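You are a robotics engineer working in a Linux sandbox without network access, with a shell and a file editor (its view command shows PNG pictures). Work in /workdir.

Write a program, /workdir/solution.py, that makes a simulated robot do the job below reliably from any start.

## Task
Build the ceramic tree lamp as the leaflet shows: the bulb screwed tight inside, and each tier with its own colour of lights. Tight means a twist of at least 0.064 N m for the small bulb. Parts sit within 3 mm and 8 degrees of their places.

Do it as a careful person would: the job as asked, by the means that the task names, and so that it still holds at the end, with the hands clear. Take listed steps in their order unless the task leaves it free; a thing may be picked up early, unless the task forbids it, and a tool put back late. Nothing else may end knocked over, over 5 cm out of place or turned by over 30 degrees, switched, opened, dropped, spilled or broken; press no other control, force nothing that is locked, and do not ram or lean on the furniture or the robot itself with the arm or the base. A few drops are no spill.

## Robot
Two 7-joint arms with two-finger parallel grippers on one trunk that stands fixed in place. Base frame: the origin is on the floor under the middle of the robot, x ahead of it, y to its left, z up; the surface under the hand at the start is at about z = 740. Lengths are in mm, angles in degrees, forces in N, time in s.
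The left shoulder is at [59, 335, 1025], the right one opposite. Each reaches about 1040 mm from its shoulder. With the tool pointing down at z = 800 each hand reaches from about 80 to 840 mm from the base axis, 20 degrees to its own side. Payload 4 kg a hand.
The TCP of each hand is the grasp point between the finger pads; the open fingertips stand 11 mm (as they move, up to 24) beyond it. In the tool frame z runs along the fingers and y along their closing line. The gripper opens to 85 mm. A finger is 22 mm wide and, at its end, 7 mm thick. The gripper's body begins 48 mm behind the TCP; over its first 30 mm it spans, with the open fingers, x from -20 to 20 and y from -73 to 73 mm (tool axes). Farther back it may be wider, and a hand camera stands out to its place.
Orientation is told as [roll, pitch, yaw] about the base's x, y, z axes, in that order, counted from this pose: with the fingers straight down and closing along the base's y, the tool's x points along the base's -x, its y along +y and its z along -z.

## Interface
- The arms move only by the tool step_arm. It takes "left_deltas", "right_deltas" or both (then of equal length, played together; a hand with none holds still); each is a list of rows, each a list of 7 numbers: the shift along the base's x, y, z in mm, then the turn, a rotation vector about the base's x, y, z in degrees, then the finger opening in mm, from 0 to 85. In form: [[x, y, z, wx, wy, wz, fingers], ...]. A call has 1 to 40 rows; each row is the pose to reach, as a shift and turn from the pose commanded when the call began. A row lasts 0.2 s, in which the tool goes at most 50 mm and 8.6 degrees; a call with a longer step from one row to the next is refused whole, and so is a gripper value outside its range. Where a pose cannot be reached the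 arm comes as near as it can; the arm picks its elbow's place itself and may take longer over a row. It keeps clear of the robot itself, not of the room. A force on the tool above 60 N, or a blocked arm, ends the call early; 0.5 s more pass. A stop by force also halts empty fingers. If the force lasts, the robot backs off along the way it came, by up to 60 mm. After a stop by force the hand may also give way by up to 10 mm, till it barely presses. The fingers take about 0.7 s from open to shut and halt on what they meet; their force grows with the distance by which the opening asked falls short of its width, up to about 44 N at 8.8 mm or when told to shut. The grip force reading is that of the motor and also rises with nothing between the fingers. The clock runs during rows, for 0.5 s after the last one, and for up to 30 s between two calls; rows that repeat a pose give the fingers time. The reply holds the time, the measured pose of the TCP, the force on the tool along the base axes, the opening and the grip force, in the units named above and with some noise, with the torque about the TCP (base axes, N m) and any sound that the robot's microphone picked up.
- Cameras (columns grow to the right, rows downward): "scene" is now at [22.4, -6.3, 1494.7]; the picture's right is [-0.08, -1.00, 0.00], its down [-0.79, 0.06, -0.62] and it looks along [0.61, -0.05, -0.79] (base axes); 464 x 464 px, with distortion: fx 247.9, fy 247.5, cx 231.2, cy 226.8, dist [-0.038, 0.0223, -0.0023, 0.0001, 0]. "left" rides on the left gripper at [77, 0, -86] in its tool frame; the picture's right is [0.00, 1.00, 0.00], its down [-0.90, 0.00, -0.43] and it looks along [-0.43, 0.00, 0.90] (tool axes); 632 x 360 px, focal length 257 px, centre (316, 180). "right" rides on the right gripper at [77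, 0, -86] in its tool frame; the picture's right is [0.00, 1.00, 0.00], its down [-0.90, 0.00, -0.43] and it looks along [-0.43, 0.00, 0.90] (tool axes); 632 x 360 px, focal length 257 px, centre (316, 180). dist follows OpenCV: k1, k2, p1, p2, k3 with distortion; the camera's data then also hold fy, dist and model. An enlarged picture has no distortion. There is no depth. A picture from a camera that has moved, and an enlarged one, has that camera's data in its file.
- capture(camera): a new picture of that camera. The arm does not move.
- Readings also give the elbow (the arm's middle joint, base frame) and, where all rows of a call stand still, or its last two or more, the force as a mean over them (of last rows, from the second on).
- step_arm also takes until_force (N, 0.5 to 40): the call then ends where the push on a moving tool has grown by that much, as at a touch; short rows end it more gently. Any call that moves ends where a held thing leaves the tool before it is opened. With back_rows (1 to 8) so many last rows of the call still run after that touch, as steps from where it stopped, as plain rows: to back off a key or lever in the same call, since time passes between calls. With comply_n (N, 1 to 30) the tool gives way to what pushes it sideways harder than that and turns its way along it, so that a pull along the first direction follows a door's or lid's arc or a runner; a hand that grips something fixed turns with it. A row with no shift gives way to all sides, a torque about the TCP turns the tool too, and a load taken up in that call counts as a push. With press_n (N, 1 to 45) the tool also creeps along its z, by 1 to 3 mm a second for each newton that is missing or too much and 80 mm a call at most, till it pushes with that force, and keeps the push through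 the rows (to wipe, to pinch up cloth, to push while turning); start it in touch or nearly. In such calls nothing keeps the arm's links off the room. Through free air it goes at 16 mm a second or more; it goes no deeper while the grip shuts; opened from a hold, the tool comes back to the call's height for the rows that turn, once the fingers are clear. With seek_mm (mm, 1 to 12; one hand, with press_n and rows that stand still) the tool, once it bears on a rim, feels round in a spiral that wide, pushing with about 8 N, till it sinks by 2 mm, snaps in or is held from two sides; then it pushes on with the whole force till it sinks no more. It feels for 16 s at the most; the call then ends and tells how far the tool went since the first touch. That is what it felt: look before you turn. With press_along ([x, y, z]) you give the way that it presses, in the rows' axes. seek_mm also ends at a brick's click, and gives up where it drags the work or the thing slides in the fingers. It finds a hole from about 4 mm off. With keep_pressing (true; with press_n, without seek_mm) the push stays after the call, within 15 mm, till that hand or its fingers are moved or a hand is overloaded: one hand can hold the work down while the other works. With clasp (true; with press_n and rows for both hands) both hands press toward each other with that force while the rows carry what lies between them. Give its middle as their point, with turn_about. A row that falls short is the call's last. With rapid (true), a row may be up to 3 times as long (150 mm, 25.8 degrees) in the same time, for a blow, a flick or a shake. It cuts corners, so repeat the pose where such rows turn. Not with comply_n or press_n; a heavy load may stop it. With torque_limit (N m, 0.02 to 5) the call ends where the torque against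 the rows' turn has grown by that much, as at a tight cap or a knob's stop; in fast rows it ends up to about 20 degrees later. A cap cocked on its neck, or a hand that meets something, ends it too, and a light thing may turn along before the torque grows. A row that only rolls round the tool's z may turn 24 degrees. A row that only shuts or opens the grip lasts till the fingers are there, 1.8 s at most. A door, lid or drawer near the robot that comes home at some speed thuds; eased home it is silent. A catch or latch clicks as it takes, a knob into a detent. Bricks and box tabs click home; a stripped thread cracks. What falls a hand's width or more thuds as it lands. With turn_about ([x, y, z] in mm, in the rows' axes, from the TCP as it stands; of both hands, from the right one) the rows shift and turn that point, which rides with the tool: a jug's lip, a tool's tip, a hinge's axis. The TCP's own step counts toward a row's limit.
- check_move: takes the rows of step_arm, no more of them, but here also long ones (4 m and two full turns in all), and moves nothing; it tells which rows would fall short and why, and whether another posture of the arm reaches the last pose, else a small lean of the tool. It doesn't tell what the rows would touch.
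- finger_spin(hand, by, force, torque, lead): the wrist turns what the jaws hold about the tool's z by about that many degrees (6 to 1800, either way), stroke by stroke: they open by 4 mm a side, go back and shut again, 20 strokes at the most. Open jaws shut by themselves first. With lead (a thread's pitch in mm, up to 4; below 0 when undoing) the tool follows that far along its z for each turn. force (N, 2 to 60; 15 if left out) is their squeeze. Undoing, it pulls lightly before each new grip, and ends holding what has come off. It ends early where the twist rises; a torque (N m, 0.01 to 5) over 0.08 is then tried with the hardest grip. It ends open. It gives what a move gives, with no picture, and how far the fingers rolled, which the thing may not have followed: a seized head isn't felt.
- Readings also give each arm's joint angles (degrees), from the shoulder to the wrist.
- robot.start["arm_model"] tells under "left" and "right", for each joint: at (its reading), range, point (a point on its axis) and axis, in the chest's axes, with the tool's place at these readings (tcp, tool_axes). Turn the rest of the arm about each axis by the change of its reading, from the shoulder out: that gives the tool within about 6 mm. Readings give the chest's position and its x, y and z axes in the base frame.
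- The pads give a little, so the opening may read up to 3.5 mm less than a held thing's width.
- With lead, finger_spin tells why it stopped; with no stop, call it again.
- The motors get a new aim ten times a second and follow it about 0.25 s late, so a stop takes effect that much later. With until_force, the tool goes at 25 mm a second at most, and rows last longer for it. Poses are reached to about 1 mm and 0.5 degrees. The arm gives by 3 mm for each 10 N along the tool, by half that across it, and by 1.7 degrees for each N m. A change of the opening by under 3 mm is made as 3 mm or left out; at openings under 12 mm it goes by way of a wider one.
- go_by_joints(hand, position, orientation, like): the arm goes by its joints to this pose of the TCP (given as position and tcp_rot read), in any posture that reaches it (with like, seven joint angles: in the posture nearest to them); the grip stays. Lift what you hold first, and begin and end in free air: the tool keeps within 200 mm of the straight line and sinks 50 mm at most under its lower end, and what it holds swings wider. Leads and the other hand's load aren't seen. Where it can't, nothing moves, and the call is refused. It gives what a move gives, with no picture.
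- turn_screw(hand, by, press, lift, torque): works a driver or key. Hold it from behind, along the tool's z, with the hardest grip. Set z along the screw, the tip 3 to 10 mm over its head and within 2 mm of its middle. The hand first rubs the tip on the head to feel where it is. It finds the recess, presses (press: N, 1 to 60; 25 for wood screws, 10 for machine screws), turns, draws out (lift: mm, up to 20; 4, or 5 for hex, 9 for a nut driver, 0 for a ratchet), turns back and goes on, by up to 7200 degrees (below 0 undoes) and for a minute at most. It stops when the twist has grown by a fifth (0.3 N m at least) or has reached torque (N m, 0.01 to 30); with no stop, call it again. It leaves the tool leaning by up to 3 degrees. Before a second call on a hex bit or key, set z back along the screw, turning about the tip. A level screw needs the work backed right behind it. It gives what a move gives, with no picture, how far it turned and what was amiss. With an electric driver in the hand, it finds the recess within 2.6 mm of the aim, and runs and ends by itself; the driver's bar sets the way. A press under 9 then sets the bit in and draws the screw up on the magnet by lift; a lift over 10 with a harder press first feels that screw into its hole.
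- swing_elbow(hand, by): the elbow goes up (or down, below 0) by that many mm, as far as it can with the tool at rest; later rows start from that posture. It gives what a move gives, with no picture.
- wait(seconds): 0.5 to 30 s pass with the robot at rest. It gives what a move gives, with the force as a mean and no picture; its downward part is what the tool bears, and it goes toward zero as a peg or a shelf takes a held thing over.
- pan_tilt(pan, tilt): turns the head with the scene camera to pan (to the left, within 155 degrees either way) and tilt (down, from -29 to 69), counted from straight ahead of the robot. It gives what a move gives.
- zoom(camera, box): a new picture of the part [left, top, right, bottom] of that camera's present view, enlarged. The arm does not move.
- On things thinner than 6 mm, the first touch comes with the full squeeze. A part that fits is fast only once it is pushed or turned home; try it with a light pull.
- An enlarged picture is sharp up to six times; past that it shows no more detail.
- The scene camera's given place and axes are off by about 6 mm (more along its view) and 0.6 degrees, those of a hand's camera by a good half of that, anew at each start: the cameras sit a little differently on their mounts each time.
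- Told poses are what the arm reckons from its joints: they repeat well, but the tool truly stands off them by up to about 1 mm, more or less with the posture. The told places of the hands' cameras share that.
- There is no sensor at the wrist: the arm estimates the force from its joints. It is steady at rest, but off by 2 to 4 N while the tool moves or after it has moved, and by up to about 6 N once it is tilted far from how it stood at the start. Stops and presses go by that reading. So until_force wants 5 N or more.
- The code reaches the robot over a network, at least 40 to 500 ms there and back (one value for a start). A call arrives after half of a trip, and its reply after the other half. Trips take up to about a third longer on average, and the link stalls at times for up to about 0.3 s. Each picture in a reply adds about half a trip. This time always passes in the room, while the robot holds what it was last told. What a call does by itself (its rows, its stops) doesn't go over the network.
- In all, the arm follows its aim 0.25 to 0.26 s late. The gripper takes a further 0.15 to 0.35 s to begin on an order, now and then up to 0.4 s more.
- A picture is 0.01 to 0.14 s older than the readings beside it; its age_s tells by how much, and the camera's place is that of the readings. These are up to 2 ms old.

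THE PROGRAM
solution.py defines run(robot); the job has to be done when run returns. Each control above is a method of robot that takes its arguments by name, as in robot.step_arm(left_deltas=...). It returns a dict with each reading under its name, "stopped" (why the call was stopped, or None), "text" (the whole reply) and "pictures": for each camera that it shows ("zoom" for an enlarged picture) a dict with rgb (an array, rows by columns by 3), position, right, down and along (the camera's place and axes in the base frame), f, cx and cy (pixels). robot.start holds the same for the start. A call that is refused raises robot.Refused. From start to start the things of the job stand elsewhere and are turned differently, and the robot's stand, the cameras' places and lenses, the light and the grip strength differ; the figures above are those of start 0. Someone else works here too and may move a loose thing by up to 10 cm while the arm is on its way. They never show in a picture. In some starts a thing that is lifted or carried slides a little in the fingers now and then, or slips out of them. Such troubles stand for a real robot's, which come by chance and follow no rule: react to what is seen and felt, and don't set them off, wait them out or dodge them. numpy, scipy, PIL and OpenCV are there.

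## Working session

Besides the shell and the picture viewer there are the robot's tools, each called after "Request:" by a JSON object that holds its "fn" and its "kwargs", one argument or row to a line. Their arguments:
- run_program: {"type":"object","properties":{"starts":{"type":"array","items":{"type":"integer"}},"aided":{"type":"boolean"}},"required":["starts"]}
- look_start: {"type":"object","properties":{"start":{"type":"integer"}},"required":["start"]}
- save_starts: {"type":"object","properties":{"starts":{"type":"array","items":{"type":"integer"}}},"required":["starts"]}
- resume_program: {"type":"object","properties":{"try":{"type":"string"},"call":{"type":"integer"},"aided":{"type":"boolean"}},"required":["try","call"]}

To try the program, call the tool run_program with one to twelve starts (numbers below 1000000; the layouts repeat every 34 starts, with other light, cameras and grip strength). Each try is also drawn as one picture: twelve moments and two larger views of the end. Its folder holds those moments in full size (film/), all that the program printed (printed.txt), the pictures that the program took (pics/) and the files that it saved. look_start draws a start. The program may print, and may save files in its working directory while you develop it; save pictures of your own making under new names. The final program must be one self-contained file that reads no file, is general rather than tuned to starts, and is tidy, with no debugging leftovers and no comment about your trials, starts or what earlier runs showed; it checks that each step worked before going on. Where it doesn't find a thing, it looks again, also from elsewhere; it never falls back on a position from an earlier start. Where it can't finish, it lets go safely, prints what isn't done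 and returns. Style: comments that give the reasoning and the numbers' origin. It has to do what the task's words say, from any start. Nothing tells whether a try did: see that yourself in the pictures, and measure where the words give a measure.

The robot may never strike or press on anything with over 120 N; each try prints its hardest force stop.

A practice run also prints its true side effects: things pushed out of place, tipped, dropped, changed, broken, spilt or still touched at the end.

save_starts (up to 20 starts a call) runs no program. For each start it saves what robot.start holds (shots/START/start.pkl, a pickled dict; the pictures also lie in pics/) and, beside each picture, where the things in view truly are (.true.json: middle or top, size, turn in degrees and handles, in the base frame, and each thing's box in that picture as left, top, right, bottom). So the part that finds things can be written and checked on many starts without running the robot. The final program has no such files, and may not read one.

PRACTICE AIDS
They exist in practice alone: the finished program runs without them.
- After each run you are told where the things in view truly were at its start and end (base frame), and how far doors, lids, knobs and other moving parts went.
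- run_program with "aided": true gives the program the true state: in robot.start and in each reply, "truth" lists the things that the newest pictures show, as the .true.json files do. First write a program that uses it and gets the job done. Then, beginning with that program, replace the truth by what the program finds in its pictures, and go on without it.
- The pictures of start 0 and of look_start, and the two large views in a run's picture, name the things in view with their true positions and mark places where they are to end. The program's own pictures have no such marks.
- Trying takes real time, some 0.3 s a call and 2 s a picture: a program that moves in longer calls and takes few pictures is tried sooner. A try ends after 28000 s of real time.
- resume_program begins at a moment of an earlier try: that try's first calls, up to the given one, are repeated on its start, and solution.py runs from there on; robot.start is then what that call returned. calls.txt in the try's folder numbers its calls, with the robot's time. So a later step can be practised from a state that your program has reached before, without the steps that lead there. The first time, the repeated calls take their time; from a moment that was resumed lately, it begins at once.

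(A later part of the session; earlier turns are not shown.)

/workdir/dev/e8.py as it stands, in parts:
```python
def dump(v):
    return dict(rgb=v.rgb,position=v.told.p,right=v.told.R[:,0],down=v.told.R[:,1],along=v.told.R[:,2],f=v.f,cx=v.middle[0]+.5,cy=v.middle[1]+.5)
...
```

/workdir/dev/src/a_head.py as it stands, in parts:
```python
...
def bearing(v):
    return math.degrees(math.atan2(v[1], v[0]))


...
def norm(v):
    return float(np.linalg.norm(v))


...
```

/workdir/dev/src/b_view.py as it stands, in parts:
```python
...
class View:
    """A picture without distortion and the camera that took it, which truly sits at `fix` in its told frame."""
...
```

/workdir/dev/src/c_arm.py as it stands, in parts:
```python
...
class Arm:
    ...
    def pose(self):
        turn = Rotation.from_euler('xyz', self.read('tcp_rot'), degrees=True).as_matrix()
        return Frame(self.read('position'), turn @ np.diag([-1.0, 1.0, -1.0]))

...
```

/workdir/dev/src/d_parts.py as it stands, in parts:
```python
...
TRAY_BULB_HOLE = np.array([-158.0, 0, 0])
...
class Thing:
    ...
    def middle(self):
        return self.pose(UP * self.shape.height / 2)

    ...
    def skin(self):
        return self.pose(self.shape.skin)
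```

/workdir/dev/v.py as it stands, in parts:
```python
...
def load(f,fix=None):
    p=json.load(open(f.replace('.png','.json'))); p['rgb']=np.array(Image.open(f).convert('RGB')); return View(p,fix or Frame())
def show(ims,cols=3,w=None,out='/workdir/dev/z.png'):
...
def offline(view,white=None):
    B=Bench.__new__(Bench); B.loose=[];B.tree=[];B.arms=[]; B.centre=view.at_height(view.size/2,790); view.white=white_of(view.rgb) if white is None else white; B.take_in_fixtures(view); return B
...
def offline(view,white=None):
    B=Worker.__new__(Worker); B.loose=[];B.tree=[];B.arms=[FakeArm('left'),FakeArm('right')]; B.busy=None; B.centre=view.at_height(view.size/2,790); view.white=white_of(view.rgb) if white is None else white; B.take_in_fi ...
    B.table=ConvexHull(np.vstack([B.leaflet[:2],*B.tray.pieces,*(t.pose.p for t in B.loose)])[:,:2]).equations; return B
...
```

```bash
cd /workdir && cat dev/src/g_bench.py dev/src/h_plan.py dev/src/i_hands.py
```

```text
# ---------------------------------------------------------------- the bench: what is where

class Bench:
    """The robot at its table, and what it knows of the things there."""

    def __init__(self, robot):
        self.link = Link(robot)
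        self.arms = [Arm(self.link, side) for side in ('left', 'right')]
        self.busy = None                    # the arm that is out over the table
        self.head_fix, self.head_white = Frame(), white_of(robot.start['pictures']['scene']['rgb'])
        self.centre = None                  # rough middle of the parts
        self.tray = self.leaflet = None
        self.backdrop = np.zeros((0, 3))    # points of the leaflet and of what stands behind it
        self.loose, self.tree = [], []

    def obstacles(self, *without):
        return np.vstack([self.backdrop] + [t.skin for t in (self.tray, *self.loose, *self.tree) if t not in without])

    # ---- moving

    def parking(self, arm):
        """Beside the table and out of the head's sight."""
        way = bearing(self.centre) + 50 * arm.sign
        return tool_pose(arm.shoulder + 300 * heading(way) + 55 * UP, way)

    def park(self):
        arm, self.busy = self.busy, None
        if arm:
            try:
                arm.follow(route(arm, self.parking(arm), self.obstacles()))
            except Trouble:
                self.busy = arm
                raise

    def travel(self, arm, goal):
        """Only one arm is over the table at a time, so they never meet."""
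        if self.busy is not arm:
            self.park()
            self.busy = arm
        arm.follow(route(arm, goal, self.obstacles()))
        arm.raise_elbow()

    # ---- the head's view

    def overview(self):
        """One large picture of the table, put together from nine enlarged ones, 330 wide each."""
        self.park()
        whole = View(self.link.call('capture', camera='scene')['pictures']['scene'])
        middle, side = whole.project(self.centre + 50 * UP), int(330 * whole.scale(self.centre))
        tiles = []
        for offset in itertools.product((0, -1, 1), repeat=2):
            corner = np.round(middle + (np.array(offset) - 0.5) * side).astype(int)
            box = [int(v) for v in (*(corner - 2), *(corner + side + 2))]
            tiles.append(self.link.call('zoom', camera='scene', box=box)['pictures']['zoom'])
        first, width = tiles[0], len(tiles[0]['rgb'])
        margin = int(0.9 * width)
        blank = np.zeros((width + 2 * margin, width + 2 * margin, 3), np.uint8)
        large = View(dict(first, rgb=blank, cx=first['cx'] + margin, cy=first['cy'] + margin),
                     self.head_fix, self.head_white)
        for tile in map(View, tiles[::-1]):
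            ratio = large.f / tile.f
            cv2.warpAffine(tile.rgb, np.c_[ratio * np.eye(2), large.middle - ratio * tile.middle],
                           tuple(large.size), large.rgb, borderMode=cv2.BORDER_TRANSPARENT)
        return large

    def get_ready(self):
        """Clears the arms out of the way, finds the table by the green parts, and surveys it."""
        view = View(self.link.robot.start['pictures']['scene'], white=self.head_white)
        r, g, b = view.channels
        green = view.at_height(np.argwhere((g > 1.45 * r) & (g > 1.15 * b) & (g > 25))[:, ::-1], TABLE + 25)
        green = green[np.hypot(*green[:, :2].T) < 1000]         # what is farther is out of reach
        if len(green) < 30:
            raise Trouble('no green parts are in sight')
        self.centre = green.mean(0)
        for arm in self.arms:
            arm.unwind()
            arm.go(self.parking(arm))
        self.link.call('pan_tilt', pan=bearing(self.centre),
                       tilt=math.degrees(math.atan2(view.camera.p[2] - TABLE - 60, norm(self.centre[:2]))))
        view = self.overview()
        self.take_in_fixtures(view)
        self.survey(view)
        arm = min(self.arms, key=lambda arm: norm(arm.shoulder - self.centre))
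        self.calibrate(arm)
        self.calibrate_head(view)
        self.take_in_fixtures(view)
        self.loose = []
        self.survey(view)
        feet = np.vstack([self.leaflet[:2], *self.tray.pieces, *(thing.pose.p for thing in self.loose)])
        self.table = ConvexHull(feet[:, :2]).equations

    def take_in_fixtures(self, view):
        tray, self.leaflet = find_tray(view, self.centre, 450), find_leaflet(view)
        if tray is None or self.leaflet is None:
            raise Trouble('the tray or the leaflet is not in sight')
        self.tray = Thing('tray', tray)
        self.colours = read_colours(view, self.leaflet)
        left, right = self.leaflet[:2]
        rear = standing((left + right) / 2, bearing(right - left))
        sheet = np.vstack([self.leaflet, self.leaflet + 10 * rear.R[:, 1]])
        # Jars stand behind the leaflet's line, partly hidden: that whole end of the table is kept clear of.
        self.backdrop = np.vstack([skin_of([sheet], 12), rear(skin_of([block(-380, 380, 50, 200, 0, 130)], 20))])

    def calibrate_head(self, view):
        """The head's camera may be 20 off at the table; the tray, as the hand measured it, sets it right."""
        rough = find_tray(view, self.centre, 450)
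        holes = [(find_hole(view, standing(rough(hole)), 3.0, 5), self.tray.pose(hole)) for hole in TRAY_HOLES]
        seen, true = np.array([pair for pair in holes if pair[0] is not None]).transpose(1, 0, 2)
        uv = view.project(seen)

        def misses(x):
            view.camera = view.told * Frame(x[:3], turned(x[3:]))
            return np.r_[(view.project(true) - uv).ravel() / 0.4, x / (5, 5, 8, 0.6, 0.6, 0.6)]

        x = least_squares(misses, np.zeros(6)).x
        self.head_fix = Frame(x[:3], turned(x[3:]))
        view.camera = view.told * self.head_fix

    def mask_for(self, view, colour, thing=None):
        """The colour's mask, unknown where the leaflet, other known parts of that
        colour, or parts in front of the thing may be what the picture shows."""
        mask = view.mask(colour)
        if colour == 'green':           # glints and the white sockets belong to the green parts
            closed = cv2.morphologyEx(np.uint8(mask == 1), cv2.MORPH_CLOSE, np.ones((5, 5), np.uint8))
            mask[(filled(closed) > 0) & (mask == 0)] = 1
        view.paint(mask, [self.leaflet], UNKNOWN, wider=6 * view.scale(self.leaflet.mean(0)))
        for other in (*self.loose, *self.tree):
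            if other is thing or (other.middle - view.camera.p) @ view.camera.R[:, 2] < 40:
                continue
            alike = other.shape.colour == colour or (colour == 'white' and other.shape.colour == 'green')
            if alike or (thing and norm(other.middle - view.camera.p) < norm(thing.middle - view.camera.p)):
                cover = np.zeros_like(mask)
                view.paint(cover, other.pieces, 1, wider=3 * alike * view.scale(other.middle))
                mask[(cover > 0) & (alike | (mask == 0))] = UNKNOWN
        return mask

    def is_gone(self, view, thing):
        """Whether the picture plainly shows that the thing is not where it was."""
        outline = np.zeros_like(view.hidden)
        view.paint(outline, thing.pieces, 1)
        if not outline.any() or view.shows(thing.skin).mean() < 0.6:
            return False
        seen = self.mask_for(view, thing.shape.colour, thing)[outline > 0]
        return np.mean(seen == 0) > 0.45

    def survey(self, view):
        """Brings the list of loose parts up to date with a picture.  Parts that are not where they
        were are struck off, and patches of colour that no known part explains are looked into."""
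        self.loose = [thing for thing in self.loose if not self.is_gone(view, thing)]
        fresh = []
        for colour in ('green', 'white', *LIGHTS):
            kinds = [kind for kind in STOCK if SHAPES[kind].colour == colour and self.due(kind)]
            mask, found = self.mask_for(view, colour), []
            for blob in blobs(np.uint8(mask == 1), 20) if kinds else ():
                middle = view.at_height(blob.mean(0), TABLE + 20)
                area = len(blob) / view.scale(middle) ** 2
                x, y, _ = self.tray.pose.inverse()(middle)
                if {'green': 700, 'white': 350}.get(colour, 70) < area < 25000 and abs(x) < 450 and -200 < y < 380:
                    fitting = [kind for kind in kinds if 0.3 < area / (SHAPES[kind].radius * SHAPES[kind].height) < 7]
                    alone = np.where(mask == UNKNOWN, mask, 0)
                    alone[blob[:, 1], blob[:, 0]] = 1
                    thing, overlap = identify(view, alone, blob.mean(0), fitting, self.tray.pose)
                    if overlap > (0.4 if overlap and thing.kind == 'star' else 0.55) and view.shows(thing.skin).mean() > 0.7:
                        found.append((overlap, thing))
            for overlap, thing in sorted(found, key=lambda fit: -fit[0]):
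                thing.pose = fit_exactly(view, thing, self.tray.pose, 15) or thing.pose
                same = [other for other in self.loose if other.kind == thing.kind]
                if len(same) >= self.due(thing.kind):
                    # One too many: it has been moved here from a place out of view.
                    unseen = [other for other in same if other not in fresh and not view.shows(other.middle)]
                    if not unseen or overlap < 0.75:
                        continue
                    self.loose.remove(min(unseen, key=lambda other: norm(other.middle - thing.middle)))
                self.loose.append(thing)
                fresh.append(thing)
                thing.overlap = overlap

    def due(self, kind):
        """How many parts of this kind must lie about."""
        return STOCK[kind] - sum(t.kind == kind for t in (*self.tree, *(arm.load for arm in self.arms if arm.load)))

    # ---- the hands' cameras

    def calibrate(self, arm):
        """Finds where the hand's camera truly sits, by looking at the tray's holes from several sides."""
        target = self.tray.pose.p
        out, points = arm.outward(target), self.obstacles()
        sightings = []
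        for distance, turn, lean in CALIBRATION_VIEWS:
            turn = wrap(self.tray.pose.yaw + 90 - out) if turn is None else turn
            poses = (arm.pose_to_see(target, distance + back, out + turn * share, lean)
                     for share in (1, 0.8, 0.6) for back in (0, 30, 60))
            pose = next((pose for pose in poses if is_free(arm, pose, points, 25)), None)
            if pose is None:
                continue
            self.travel(arm, pose)
            arm.rest()
            if arm.white is None:
                view = arm.look()
                arm.white = view.white
                self.tray.pose = find_tray(view, target, 220) or self.tray.pose
            view = arm.look(self.tray.pose(TRAY_HOLES * 1.15))
            for number, hole in enumerate(self.tray.pose(TRAY_HOLES)):
                found = find_hole(view, standing(hole), 3.0, 12)
                if found is not None:
                    sightings.append((view, number, view.project(found)))
        self.sightings = sightings
        if len({view for view, _, _ in sightings}) < 3:
            raise Trouble(f'the {arm.side} camera could not be calibrated')
        first = self.tray.pose

        def misses(x):
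            fix, tray = Frame(x[:3], turned(x[3:6])), standing(first.p + x[6:9], first.yaw + x[9])
            for view, _, _ in sightings:
                view.camera = view.told * fix
            off = [(view.project(tray(TRAY_HOLES[k])) - uv) / view.scale(tray.p) for view, k, uv in sightings]
            return np.r_[np.ravel(off) / 0.5, x[:6] / (3, 3, 5, 0.4, 0.4, 0.4)]

        x = least_squares(misses, np.zeros(10), loss='soft_l1').x
        arm.fix, self.tray.pose = Frame(x[:3], turned(x[3:6])), standing(first.p + x[6:9], first.yaw + x[9])
        print('calibration', arm.side, x.round(2), self.tray.pose.p.round(2), len(sightings), np.std(misses(x)[:-6]) * 0.5)


# Distance from the tray, turn from the arm's outward way, and lean: a wide spread of all three.
# The first view has the whole tray across the picture.
CALIBRATION_VIEWS = ((290, None, 15), (200, -110, 0), (190, -45, 25), (160, 0, -5), (200, 0, 40), (190, 45, 25), (200, 110, 0))

# ---------------------------------------------------------------- choosing grips and views

Plan = collections.namedtuple('Plan', 'cost arm thing grasp goal')
LEANS = (0, 8, -8, 16, -16, 24, -24, 32, -32, 40, 48, 56)
STANDOFF = 45.0                     # the hand looks at a part from this far back along its fingers
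SPREAD = 16.0                       # the fingers come down this much wider than the part
RELEASE = 9.0                       # and let go by opening this much


def grasps(thing, lean):
    """The hand's poses that hold the part with this lean, and how much shallower than the best each is."""
    pose, shape = thing.pose, thing.shape
    if pose.tilt < 20:
        turns = pose.yaw + np.arange(shape.sides) * 360 / shape.sides
    else:
        turns = bearing(pose.R[:, 2]) + np.array([0, 180])
    grip = pose(shape.grip * UP)
    for turn, depth in itertools.product(turns, shape.depths):
        hand = tool_pose(grip, turn, lean)
        yield hand.shifted(hand.R[:, 2] * (depth - fingertips(shape.width))), shape.depths[0] - depth


def strain(arm, poses, opening, points):
    """0 where the arm has ample reach and room in all these poses, more where either gets short."""
    slack = min(arm.slack(pose) for pose in poses)
    if slack < 0:
        return math.inf
    gap = math.inf
    for pose in poses:
        gap = min(gap, clearance(pose, opening, points), forearm_gap(arm, pose, points) - 15)
        if gap < 1:
            return math.inf
    return max(0, 12 - slack) / 6 + max(0, 6 - gap) / 2


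def in_sight(eye, targets, points):
    """Whether none of the points lies on the lines of sight to the targets, but for their last 12."""
    for target in np.atleast_2d(targets):
        way = unit(eye - target)
        along = (points - target) @ way
        between = (along > 12) & (along < norm(eye - target))
        if (np.linalg.norm(points[between] - target - along[between, None] * way, axis=1) < 5).any():
            return False
    return True


def plan_move(arms, thing, goals, rise, points, limit=math.inf, known=None):
    """The cheapest way, or None, for one hand to take the part and set it down in one of the goal
    poses, coming straight down by `rise`.  `arms` holds each arm with a cost for using it."""
    best, own, width = Plan(limit, *[None] * 4), thing.skin, thing.shape.width
    around = np.vstack([points, own])
    known = {} if known is None else known

    def at_goal(arm, place, goal):
        key = (arm.side, *np.round(place.p, 1), *np.round(place.R[:, 0], 2))
        if key not in known:
            lean = turn_and_lean(place)[1]
            known[key] = math.inf if abs(place.R[2, 1]) > 0.05 or abs(lean) > 80 else strain(
                arm, [place, place.shifted(UP * rise)], width + RELEASE, points)
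            if known[key] < math.inf:
                known[key] += abs(lean) / 16 + 2 * (not in_sight(
                    arm.camera(place.shifted(UP * rise)).p, goal.p + STEM * UP, points) and thing.kind in LIGHTS)
        return known[key]

    for lean, (arm, fee) in itertools.product(LEANS, arms):
        for grasp, shallow in grasps(thing, lean):
            cost = fee + abs(lean) / 16 + shallow / 3 + abs(wrap(turn_and_lean(grasp)[0] - arm.outward(grasp.p))) / 300
            if cost >= best.cost:
                continue
            back = -STANDOFF * grasp.R[:, 2]
            cost += strain(arm, [grasp, grasp.shifted(back / 2), grasp.shifted(back), grasp.shifted(30 * UP)],
                           width + SPREAD, points)
            if cost >= best.cost or clearance(grasp, width + 5, around) < 1:
                continue
            hand = thing.pose.inverse() * grasp
            for goal in goals:
                total = cost + at_goal(arm, goal * hand, goal)
                if total < best.cost:
                    best = Plan(total, arm, thing, grasp, goal)
    return best if best.arm else None


def vantages(arm, targets, points, distance):
    """Poses from which the hand's camera sees the targets from above, the best first.  A load stays
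    as upright as it is; it fills the middle of the picture, so the targets must then show beside it."""
    middle = np.mean(targets, axis=0)
    turn, lean = turn_and_lean(arm.aim)
    options = []
    for swing, tip, far, (u, v) in itertools.product(
            range(-150, 180, 30), [lean] if arm.load else (8, 22, 36), (1, 1.3, 1.7),
            [(0, -0.3), (0, -0.55)] + [(-0.75, -0.35), (0.75, -0.35)] * bool(arm.load)):
        R = tool_pose(middle, turn + swing, tip).R
        pose = Frame(middle - R @ CAMERA(far * distance * unit(np.array([u, v, 1.0]))), R)
        steep = angle_between(arm.camera(pose).p - middle, UP)
        options.append((abs(swing) / 90 + 4 * far + max(0, steep - 15) / 8 + norm(pose.p - arm.aim.p) / 300, pose))
    for _, pose in sorted(options, key=lambda option: option[0]):
        if is_free(arm, pose, points, 16, load=arm.load):
            camera = arm.camera(pose)
            seen = camera.inverse()(targets)
            screen = np.vstack([points, (pose * arm.load.pose)(arm.load.shape.skin)]) if arm.load else points
            if np.all(np.abs(seen[:, :2] / seen[:, 2:]) < (1.15, 0.66)) and in_sight(camera.p, targets, screen):
                yield pose

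# ---------------------------------------------------------------- taking parts

class Worker(Bench):
    def ready_arms(self):
        """Each arm with a cost for using it: changing arms and calibrating a camera take time."""
        return [(arm, 0.7 * (arm is not self.busy) + 1.5 * (arm.white is None)) for arm in self.arms]

    def look_at(self, arm, targets, frame=None, distance=170.0, skip=0):
        """Goes where the targets are in view and takes a picture that shows the points `frame`."""
        if arm.white is None:
            self.calibrate(arm)
        for pose in itertools.islice(vantages(arm, targets, self.obstacles(), distance), 3 * skip, 3 * skip + 4):
            try:
                self.travel(arm, pose)
            except NoWay:
                continue
            arm.rest()
            return arm.look(targets if frame is None else frame)
        raise NoWay(f'the {arm.side} hand finds no place to look from')

    def measure(self, arm, thing):
        """Looks round from where the hand is, then closely at the part.  Tells whether that is still there."""
        arm.rest()
        view = arm.look()
        self.survey(view)
        if thing not in self.loose:
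            return False
        for other in self.loose:
            if other.kind in LIGHTS and other is not thing and norm(other.middle - thing.middle) < 120:
                self.refit(view, other)
        return self.refit(arm.look(thing.middle + (thing.skin - thing.middle) * 1.25 + circle(6, count=len(thing.skin))), thing)

    def refit(self, view, thing):
        fitted, overlap = fit_on_level(view, self.mask_for(view, thing.shape.colour, thing), thing)
        exact = fit_exactly(view, fitted, self.tray.pose, 10)
        print('  refit', thing, round(overlap, 2), None if exact is None else ((exact.p - thing.pose.p).round(1), round(wrap(exact.yaw - thing.pose.yaw), 1)), (fitted.pose.p - thing.pose.p).round(1))
        if overlap < (0.4 if thing.kind == 'star' else 0.65) or view.shows(thing.middle) == 0:
            return False
        thing.pose = exact or fitted.pose
        return True

    def take(self, planner):
        """Takes a part as planner() says, planning anew after each look.  Returns the plan, or None."""
        plan = planner()
        for _ in range(4):
            if plan is None:
                return None
            arm, thing = plan.arm, plan.thing
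            if arm.white is None:
                self.calibrate(arm)
            arm.grip = thing.shape.width + SPREAD
            self.travel(arm, plan.grasp.shifted(-STANDOFF * plan.grasp.R[:, 2]))
            if not self.measure(arm, thing):
                return None
            before, plan = plan, planner(thing, arm)
            if plan and norm(plan.grasp.p - before.grasp.p) < 12 and norm(plan.grasp.R - before.grasp.R) < 0.3:
                break
        else:
            return None
        print('take', thing, arm.side, round(plan.cost, 1), np.round(turn_and_lean(plan.grasp)), plan.grasp.p.round(1))
        back = -plan.grasp.R[:, 2]
        arm.follow(arm.line(plan.grasp.shifted(0.8 * STANDOFF * back), 10))
        stopped = arm.step(arm.line(plan.grasp.shifted(8 * back), 5) + [plan.grasp.shifted(k * back) for k in (5, 2.5, 0)], until_force=10)
        if stopped:
            arm.follow(arm.line(arm.aim.shifted(STANDOFF * back), 12))
            return None
        held_at = arm.pose
        arm.fingers(0.0)
        print('  gripped', arm.opening, arm.read('grasp_force'), (held_at.p - plan.grasp.p).round(1), (arm.pose.p - plan.grasp.p).round(1), arm.read('ft_force'))
        self.loose.remove(thing)
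        hold = arm.pose.inverse() * thing.pose
        arm.load = Thing(thing.kind, hold)
        arm.step(arm.line(arm.aim.shifted(30 * UP), 8))
        print('  lifted', arm.opening, self.link.readings['text'][-150:] if self.link.readings['stopped'] else '')
        return plan

    def free_spots(self, thing):
        """Bare places on the table, the roomiest first.  Between the parts there is surely table."""
        points = self.obstacles(thing)
        points = points[points[:, 2] < TABLE + 80]
        grid = plane_grid(Frame(self.tray.pose((0, 120, TABLE - TRAY_TOP)), self.tray.pose.R), 300, 12).reshape(-1, 3)
        inside = np.all(grid[:, :2] @ self.table[:, :2].T + self.table[:, 2] < -15, axis=1)
        grid = grid[inside]
        room = KDTree(points[:, :2]).query(grid[:, :2])[0]
        far = np.min([np.linalg.norm(grid - arm.shoulder, axis=1) for arm in self.arms], axis=0)
        merit = np.minimum(room, 90) - 0.15 * np.abs(far - 560)
        spots = []
        for i in np.argsort(-merit):
            if room[i] > max(thing.shape.radius, thing.shape.height / 2) + 12 and all(norm(grid[i] - s) > 60 for s in spots):
                spots.append(grid[i])
        return spots[:5]

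    def stopovers(self, thing, goals, rise):
        """Poses on the table, resting as it does now, from which the part could be brought to a goal."""
        points, found, known = self.obstacles(thing), [], {}
        height = thing.middle[2] - thing.skin[:, 2].min()
        for spot in self.free_spots(thing):
            for yaw in range(0, 360, 20) if thing.pose.tilt > 20 else (0,) if thing.kind in LIGHTS else (0, 30, 60):
                R = about('z', yaw) @ thing.pose.R
                there = Thing(thing.kind, Frame(spot + height * UP - R[:, 2] * thing.shape.height / 2, R))
                limit = min((cost for cost, _ in found), default=math.inf) + 1.5
                onward = plan_move(self.ready_arms(), there, goals, rise, points, limit, known)
                if onward:
                    found.append((onward.cost, there.pose))
        return sorted(found, key=lambda option: option[0])
```

```bash
cd /workdir && cat dev/t9.py dev/t10.py dev/e8.py; ls start0/pics runs
```

```text
from v import *
import time
arms=[(FakeArm('left'),0),(FakeArm('right'),0)]
def d(p,t0):
    if p is None: return 'NONE'
    pl=p.goal*(p.thing.pose.inverse()*p.grasp); return f"{p.thing.kind[:3]}:{p.arm.side[0]}{p.cost:.1f}/{turn_and_lean(p.grasp)[1]:.0f}>{turn_and_lean(pl)[1]:.0f}({time.time()-t0:.0f}s)"
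for s in (0,2,3,9,11,33,49,56):
    v=View(pickle.load(open(f'runs/012_start{s}/over.pkl','rb'))); B=offline(v); B.survey(v); o=[]
    get=lambda k:[t for t in B.loose if t.kind==k]
    base=get('base')[0]; B.loose.remove(base); B.tree.append(base); top=base
    def go(t,goals,rise):
        t0=time.time(); p=plan_move(arms,t,goals,rise,B.obstacles(t)); o.append(d(p,t0)); B.loose.remove(t); t.pose=p.goal if p else goals[0]; B.tree.append(t); return t.pose
    go(get('bulb')[0],[standing(base.pose(UP*36),y) for y in range(0,360,15)],26)
    for k,c,rise in zip(TIERS,LIGHTS,(68,26,26)):
        t=get(k)[0]; go(t,[standing(top.pose(UP*top.shape.shoulder),top.pose.yaw+90*i) for i in range(4)],rise); top=t; S=list(t.pose(t.shape.sockets))
        for l in get(c):
            g=go(l,[standing(p-STEM*UP,y) for p in S for y in range(0,360,15)],26); S=[p for p in S if norm((p-g.p)[:2])>3]
    t=get('tip')[0]; go(t,[standing(top.pose(UP*44),top.pose.yaw+90*i) for i in range(4)],26)
    for st in get('star'): go(st,[standing(t.pose(UP*31),base.pose.yaw+180*i) for i in range(2)],26)
    print(s,*o)
from v import *
import time
for s in (0,2,3,9,11,33,49,56):
    v=View(pickle.load(open(f'runs/012_start{s}/over.pkl','rb'))); B=offline(v); t0=time.time()
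    get=lambda k:[t for t in B.loose if t.kind==k]
    base=get('base')[0]; B.loose.remove(base); B.tree.append(base); b=get('bulb')[0]
    goals=[standing(base.pose(UP*36),y) for y in range(0,360,15)]
    S=B.stopovers(b,goals,26); t1=time.time()
    p=plan_move(B.ready_arms(),b,[x for c,x in S if c<S[0][0]+1.5],26,B.obstacles(b)) if S else None
    print(s,len(B.free_spots(b)),len(S),round(t1-t0),dplan(p),'|',p and dplan(plan_move(B.ready_arms(),Thing('bulb',p.goal),goals,26,B.obstacles(b))))

def dump(v):
    return dict(rgb=v.rgb,position=v.told.p,right=v.told.R[:,0],down=v.told.R[:,1],along=v.told.R[:,2],f=v.f,cx=v.middle[0]+.5,cy=v.middle[1]+.5)
def run(robot):
    import sys,pickle; sys.stdout=open('log.txt','w',buffering=1)
    B=Bench(robot); T=robot.start['truth']; T=T['things'] if isinstance(T,dict) else T
    B.loose=[Thing(k,standing((*t['centre'][:2],740),t['yaw'])) for t in T for k in [t['name'].split()[0].replace('lamp','base')] if k in TIERS+('base',)]
    B.get_ready(); arm=B.busy; out=dict(sight=[(id(v),dump(v),k,uv) for v,k,uv in B.sightings],fix=(arm.fix.p,arm.fix.R),white=arm.white,tray=(B.tray.pose.p,B.tray.pose.R),views=[])
    for t in B.loose:
        for d,turn,lean in ((240,0,10),(230,-80,0),(230,80,0),(230,0,45),(230,0,-15),(250,20,65),(250,-40,35)):
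            pose=arm.pose_to_see(t.middle,d,arm.outward(t.middle)+turn,lean)
            if is_free(arm,pose,B.obstacles(),20):
                try: B.travel(arm,pose)
                except Trouble as e: print(e); continue
                arm.rest(); out['views'].append((t.kind,t.pose.p,t.pose.yaw,dump(arm.look(t.skin))))
    pickle.dump(out,open('views.pkl','wb'))
runs:
002_start1
004_start0
005_start0
006_start0
007_start0
008_start0
009_start0
010_start0
011_start1
011_start13
011_start18
011_start20
011_start27
011_start31
012_start0
012_start11
012_start2
012_start3
012_start33
012_start49
012_start56
012_start9
015_start11
015_start9

start0/pics:
000_left.json
000_left.png
000_right.json
000_right.png
000_scene.json
000_scene.png
```

View /workdir/start0/pics/000_scene.png

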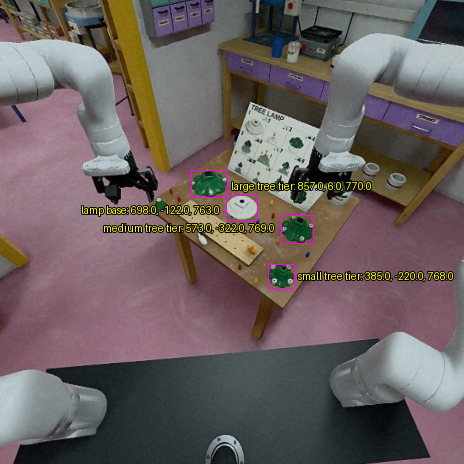

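```bash
cd /workdir/dev && cat > t11.py <<'E'
from v import *
ims=[]
for s in (0,2,49,33):
    v=View(pickle.load(open(f'../runs/012_start{s}/over.pkl','rb'))); ims.append(v.rgb[200:-200,100:-100])
show(ims,2,900)
E
python3 t11.py
```

```text
(no output)
```

View /workdir/dev/z.png

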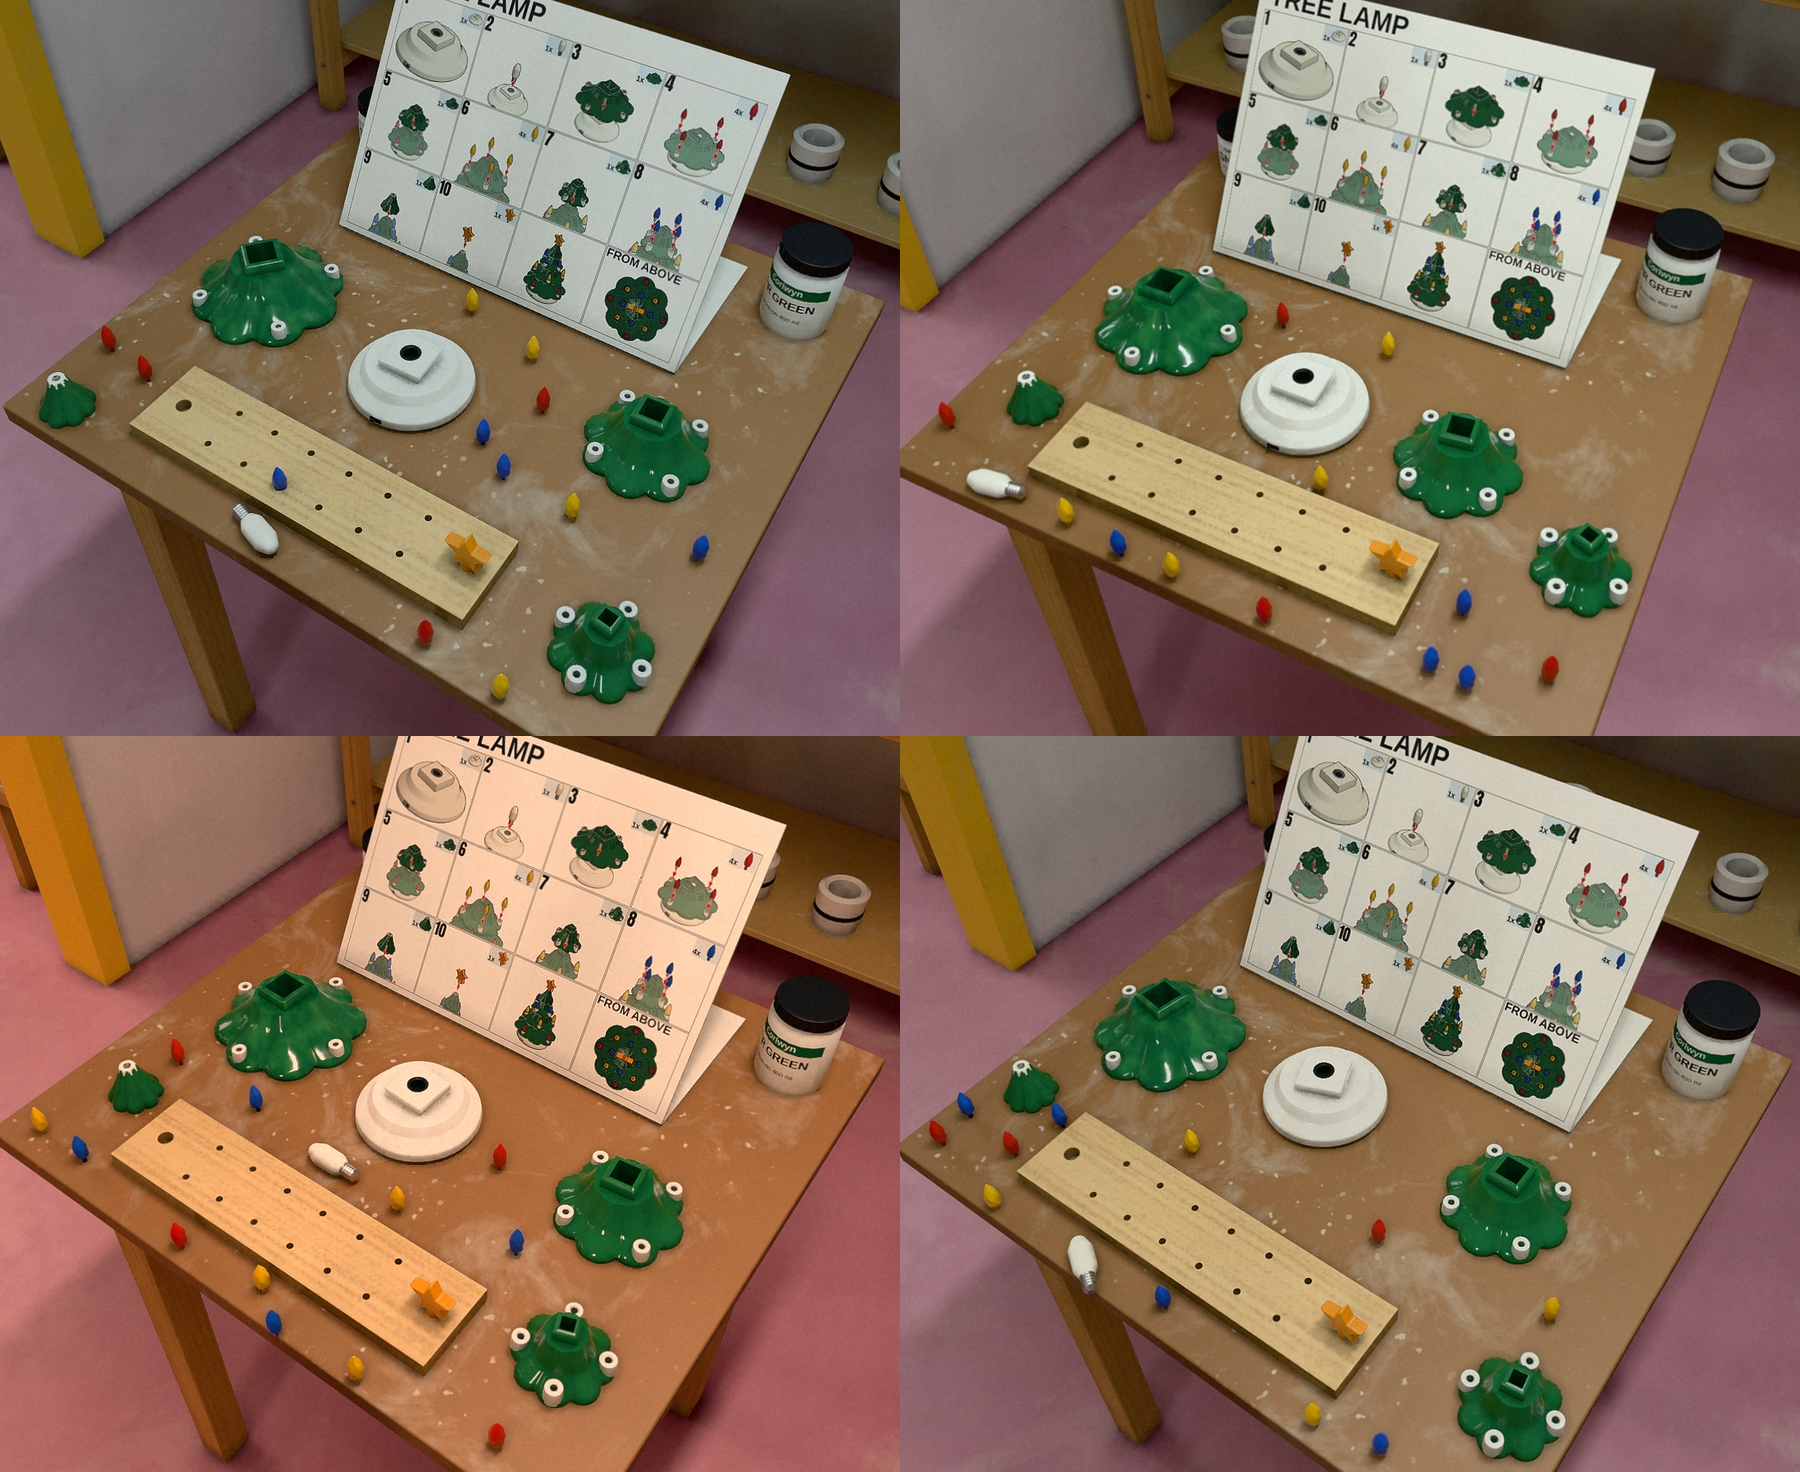

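```bash
cd /workdir && python3 - <<'E'
import json
T=json.load(open('shots/0/pics/000_scene.true.json'))
T=T['things'] if isinstance(T,dict) else T
for t in T: print(t)
E
ls shots/0 shots/0/pics
```

```text
{'name': 'lamp base', 'centre': [698.0, -122.0, 763.0], 'size': [126.0, 126.0, 46.0], 'yaw': -134.0, 'tilt': 0, 'foot_top_z': [740.0, 786.0], 'box': [226, 195, 257, 220]}
{'name': 'large tree tier', 'centre': [857.0, 6.0, 770.0], 'size': [155.0, 155.0, 60.0], 'yaw': 5.0, 'tilt': 0, 'foot_top_z': [740.0, 800.0], 'box': [191, 170, 227, 197]}
{'name': 'red twist light', 'centre': [422.0, -84.0, 758.0], 'size': [13.0, 13.0, 37.0], 'yaw': 122.0, 'tilt': 0, 'foot_top_z': [740.0, 777.0]}
{'name': 'red twist light', 'centre': [637.0, -239.0, 758.0], 'size': [13.0, 13.0, 37.0], 'yaw': -33.0, 'tilt': 0, 'foot_top_z': [740.0, 777.0]}
{'name': 'red twist light', 'centre': [756.0, 132.0, 758.0], 'size': [13.0, 13.0, 37.0], 'yaw': -130.0, 'tilt': 0, 'foot_top_z': [740.0, 777.0]}
{'name': 'red twist light', 'centre': [805.0, 167.0, 758.0], 'size': [13.0, 13.0, 37.0], 'yaw': 35.0, 'tilt': 0, 'foot_top_z': [740.0, 777.0]}
{'name': 'medium tree tier', 'centre': [573.0, -322.0, 769.0], 'size': [124.0, 124.0, 58.0], 'yaw': 138.0, 'tilt': 0, 'foot_top_z': [740.0, 798.0], 'box': [281, 215, 313, 243]}
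{'name': 'yellow twist light', 'centre': [783.0, -202.0, 758.0], 'size': [13.0, 13.0, 37.0], 'yaw': -106.0, 'tilt': 0, 'foot_top_z': [740.0, 777.0]}
{'name': 'yellow twist light', 'centre': [704.0, -246.0, 758.0], 'size': [13.0, 13.0, 37.0], 'yaw': -66.0, 'tilt': 0, 'foot_top_z': [740.0, 777.0]}
{'name': 'yellow twist light', 'centre': [366.0, -132.0, 758.0], 'size': [13.0, 13.0, 37.0], 'yaw': 110.0, 'tilt': 0, 'foot_top_z': [740.0, 777.0]}
{'name': 'yellow twist light', 'centre': [513.0, -232.0, 758.0], 'size': [13.0, 13.0, 37.0], 'yaw': 171.0, 'tilt': 0, 'foot_top_z': [740.0, 777.0]}
{'name': 'small tree tier', 'centre': [385.0, -220.0, 768.0], 'size': [87.0, 87.0, 56.0], 'yaw': 39.0, 'tilt': 0, 'foot_top_z': [740.0, 796.0], 'box': [268, 264, 294, 288]}
{'name': 'blue twist light', 'centre': [588.0, 15.0, 765.0], 'size': [13.0, 13.0, 37.0], 'yaw': -135.0, 'tilt': 0, 'foot_top_z': [747.0, 784.0]}
{'name': 'blue twist light', 'centre': [450.0, -327.0, 758.0], 'size': [13.0, 13.0, 37.0], 'yaw': -145.0, 'tilt': 0, 'foot_top_z': [740.0, 777.0]}
{'name': 'blue twist light', 'centre': [611.0, -174.0, 758.0], 'size': [13.0, 13.0, 37.0], 'yaw': -149.0, 'tilt': 0, 'foot_top_z': [740.0, 777.0]}
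{'name': 'blue twist light', 'centre': [568.0, -184.0, 758.0], 'size': [13.0, 13.0, 37.0], 'yaw': -42.0, 'tilt': 0, 'foot_top_z': [740.0, 777.0]}
shots/0:
pics
start.pkl

shots/0/pics:
000_left.json
000_left.png
000_left.true.json
000_right.json
000_right.png
000_right.true.json
000_scene.json
000_scene.png
000_scene.true.json
```

```bash
cd /workdir && python3 - <<'E'
import json,glob
for s in list(range(34)):
    got=None
    for f in glob.glob(f'shots/{s}/pics/*.true.json'):
        T=json.load(open(f)); T=T['things'] if isinstance(T,dict) else T
        for t in T:
            if 'bulb' in t['name']: got=t
    print(s,got)
E
```

```text
0 None
1 None
2 None
3 None
4 None
5 None
6 None
7 None
8 None
9 {'name': 'small bulb', 'centre': [750.0, -164.0, 751.0], 'size': [22.0, 22.0, 59.0], 'yaw': -135.0, 'tilt': 90, 'foot_top_z': [740.0, 762.0], 'box': [124, 234, 156, 256]}
10 None
11 None
12 None
13 None
14 None
15 None
16 None
17 None
18 None
19 None
20 None
21 None
22 None
23 None
24 None
25 None
26 None
27 None
28 None
29 None
30 None
31 None
32 None
33 None
```

```bash
cd /workdir/dev && cat > t12.py <<'E'
from v import *
import copy
for s in (0,2,3,9,11,33,49,56):
    v=View(pickle.load(open(f'../runs/012_start{s}/over.pkl','rb'))); B=offline(v)
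    b=[t for t in B.loose if t.kind=='bulb'][0]; base=[t for t in B.loose if t.kind=='base'][0]
    d=sorted((round(cdist(b.skin[:,:2],o.skin[:,:2]).min(),1),o.kind) for o in B.loose+[B.tray] if o is not b)[:3]
    print(s,b.middle.round(),round(bearing(b.pose.R[:,2])),d,'base',base.pose.p.round(),[round(norm((base.pose.p-a.shoulder)[:2])) for a in B.arms], 'tray-bulbhole',B.tray.pose(TRAY_BULB_HOLE).round())
    pickle.dump(dict(loose=[(t.kind,t.pose.p,t.pose.R) for t in B.loose],tray=(B.tray.pose.p,B.tray.pose.R),leaflet=B.leaflet,backdrop=B.backdrop,table=B.table,centre=B.centre),open(f'lay{s}.pkl','wb'))
E
python3 t12.py
```

```text
0 [556.  58. 751.] -151 [(np.float64(7.9), 'tray'), (np.float64(26.6), 'blue'), (np.float64(138.7), 'star')] base [ 702. -104.  740.] [779, 683] tray-bulbhole [703. 114. 758.]
2 [682. 106. 751.] 56 [(np.float64(13.0), 'tray'), (np.float64(44.4), 'yellow'), (np.float64(64.5), 'tip')] base [ 689. -184.  740.] [816, 648] tray-bulbhole [700.  28. 758.]
3 [715. 209. 751.] 112 [(np.float64(26.7), 'blue'), (np.float64(32.1), 'blue'), (np.float64(36.5), 'tray')] base [ 730. -130.  740.] [816, 702] tray-bulbhole [713. 100. 758.]
9 [ 746. -171.  751.] 48 [(np.float64(62.5), 'large'), (np.float64(83.3), 'base'), (np.float64(115.0), 'red')] base [ 598. -116.  740.] [703, 582] tray-bulbhole [625.  91. 758.]
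11 [350. 474. 751.] -16 [(np.float64(30.3), 'tray'), (np.float64(43.5), 'tip'), (np.float64(49.8), 'yellow')] base [461. 255. 740.] [409, 714] tray-bulbhole [322. 403. 758.]
33 [513. 153. 751.] 12 [(np.float64(11.7), 'tray'), (np.float64(56.0), 'blue'), (np.float64(83.8), 'yellow')] base [671. -84. 740.] [741, 662] tray-bulbhole [630. 164. 758.]
49 [644.  17. 751.] 46 [(np.float64(22.2), 'tray'), (np.float64(30.1), 'base'), (np.float64(45.3), 'yellow')] base [696. -71. 740.] [755, 689] tray-bulbhole [689. 172. 758.]
56 [297. 521. 751.] 38 [(np.float64(21.7), 'tip'), (np.float64(59.8), 'tray'), (np.float64(130.6), 'large')] base [480. 257. 740.] [429, 726] tray-bulbhole [337. 414. 758.]
```

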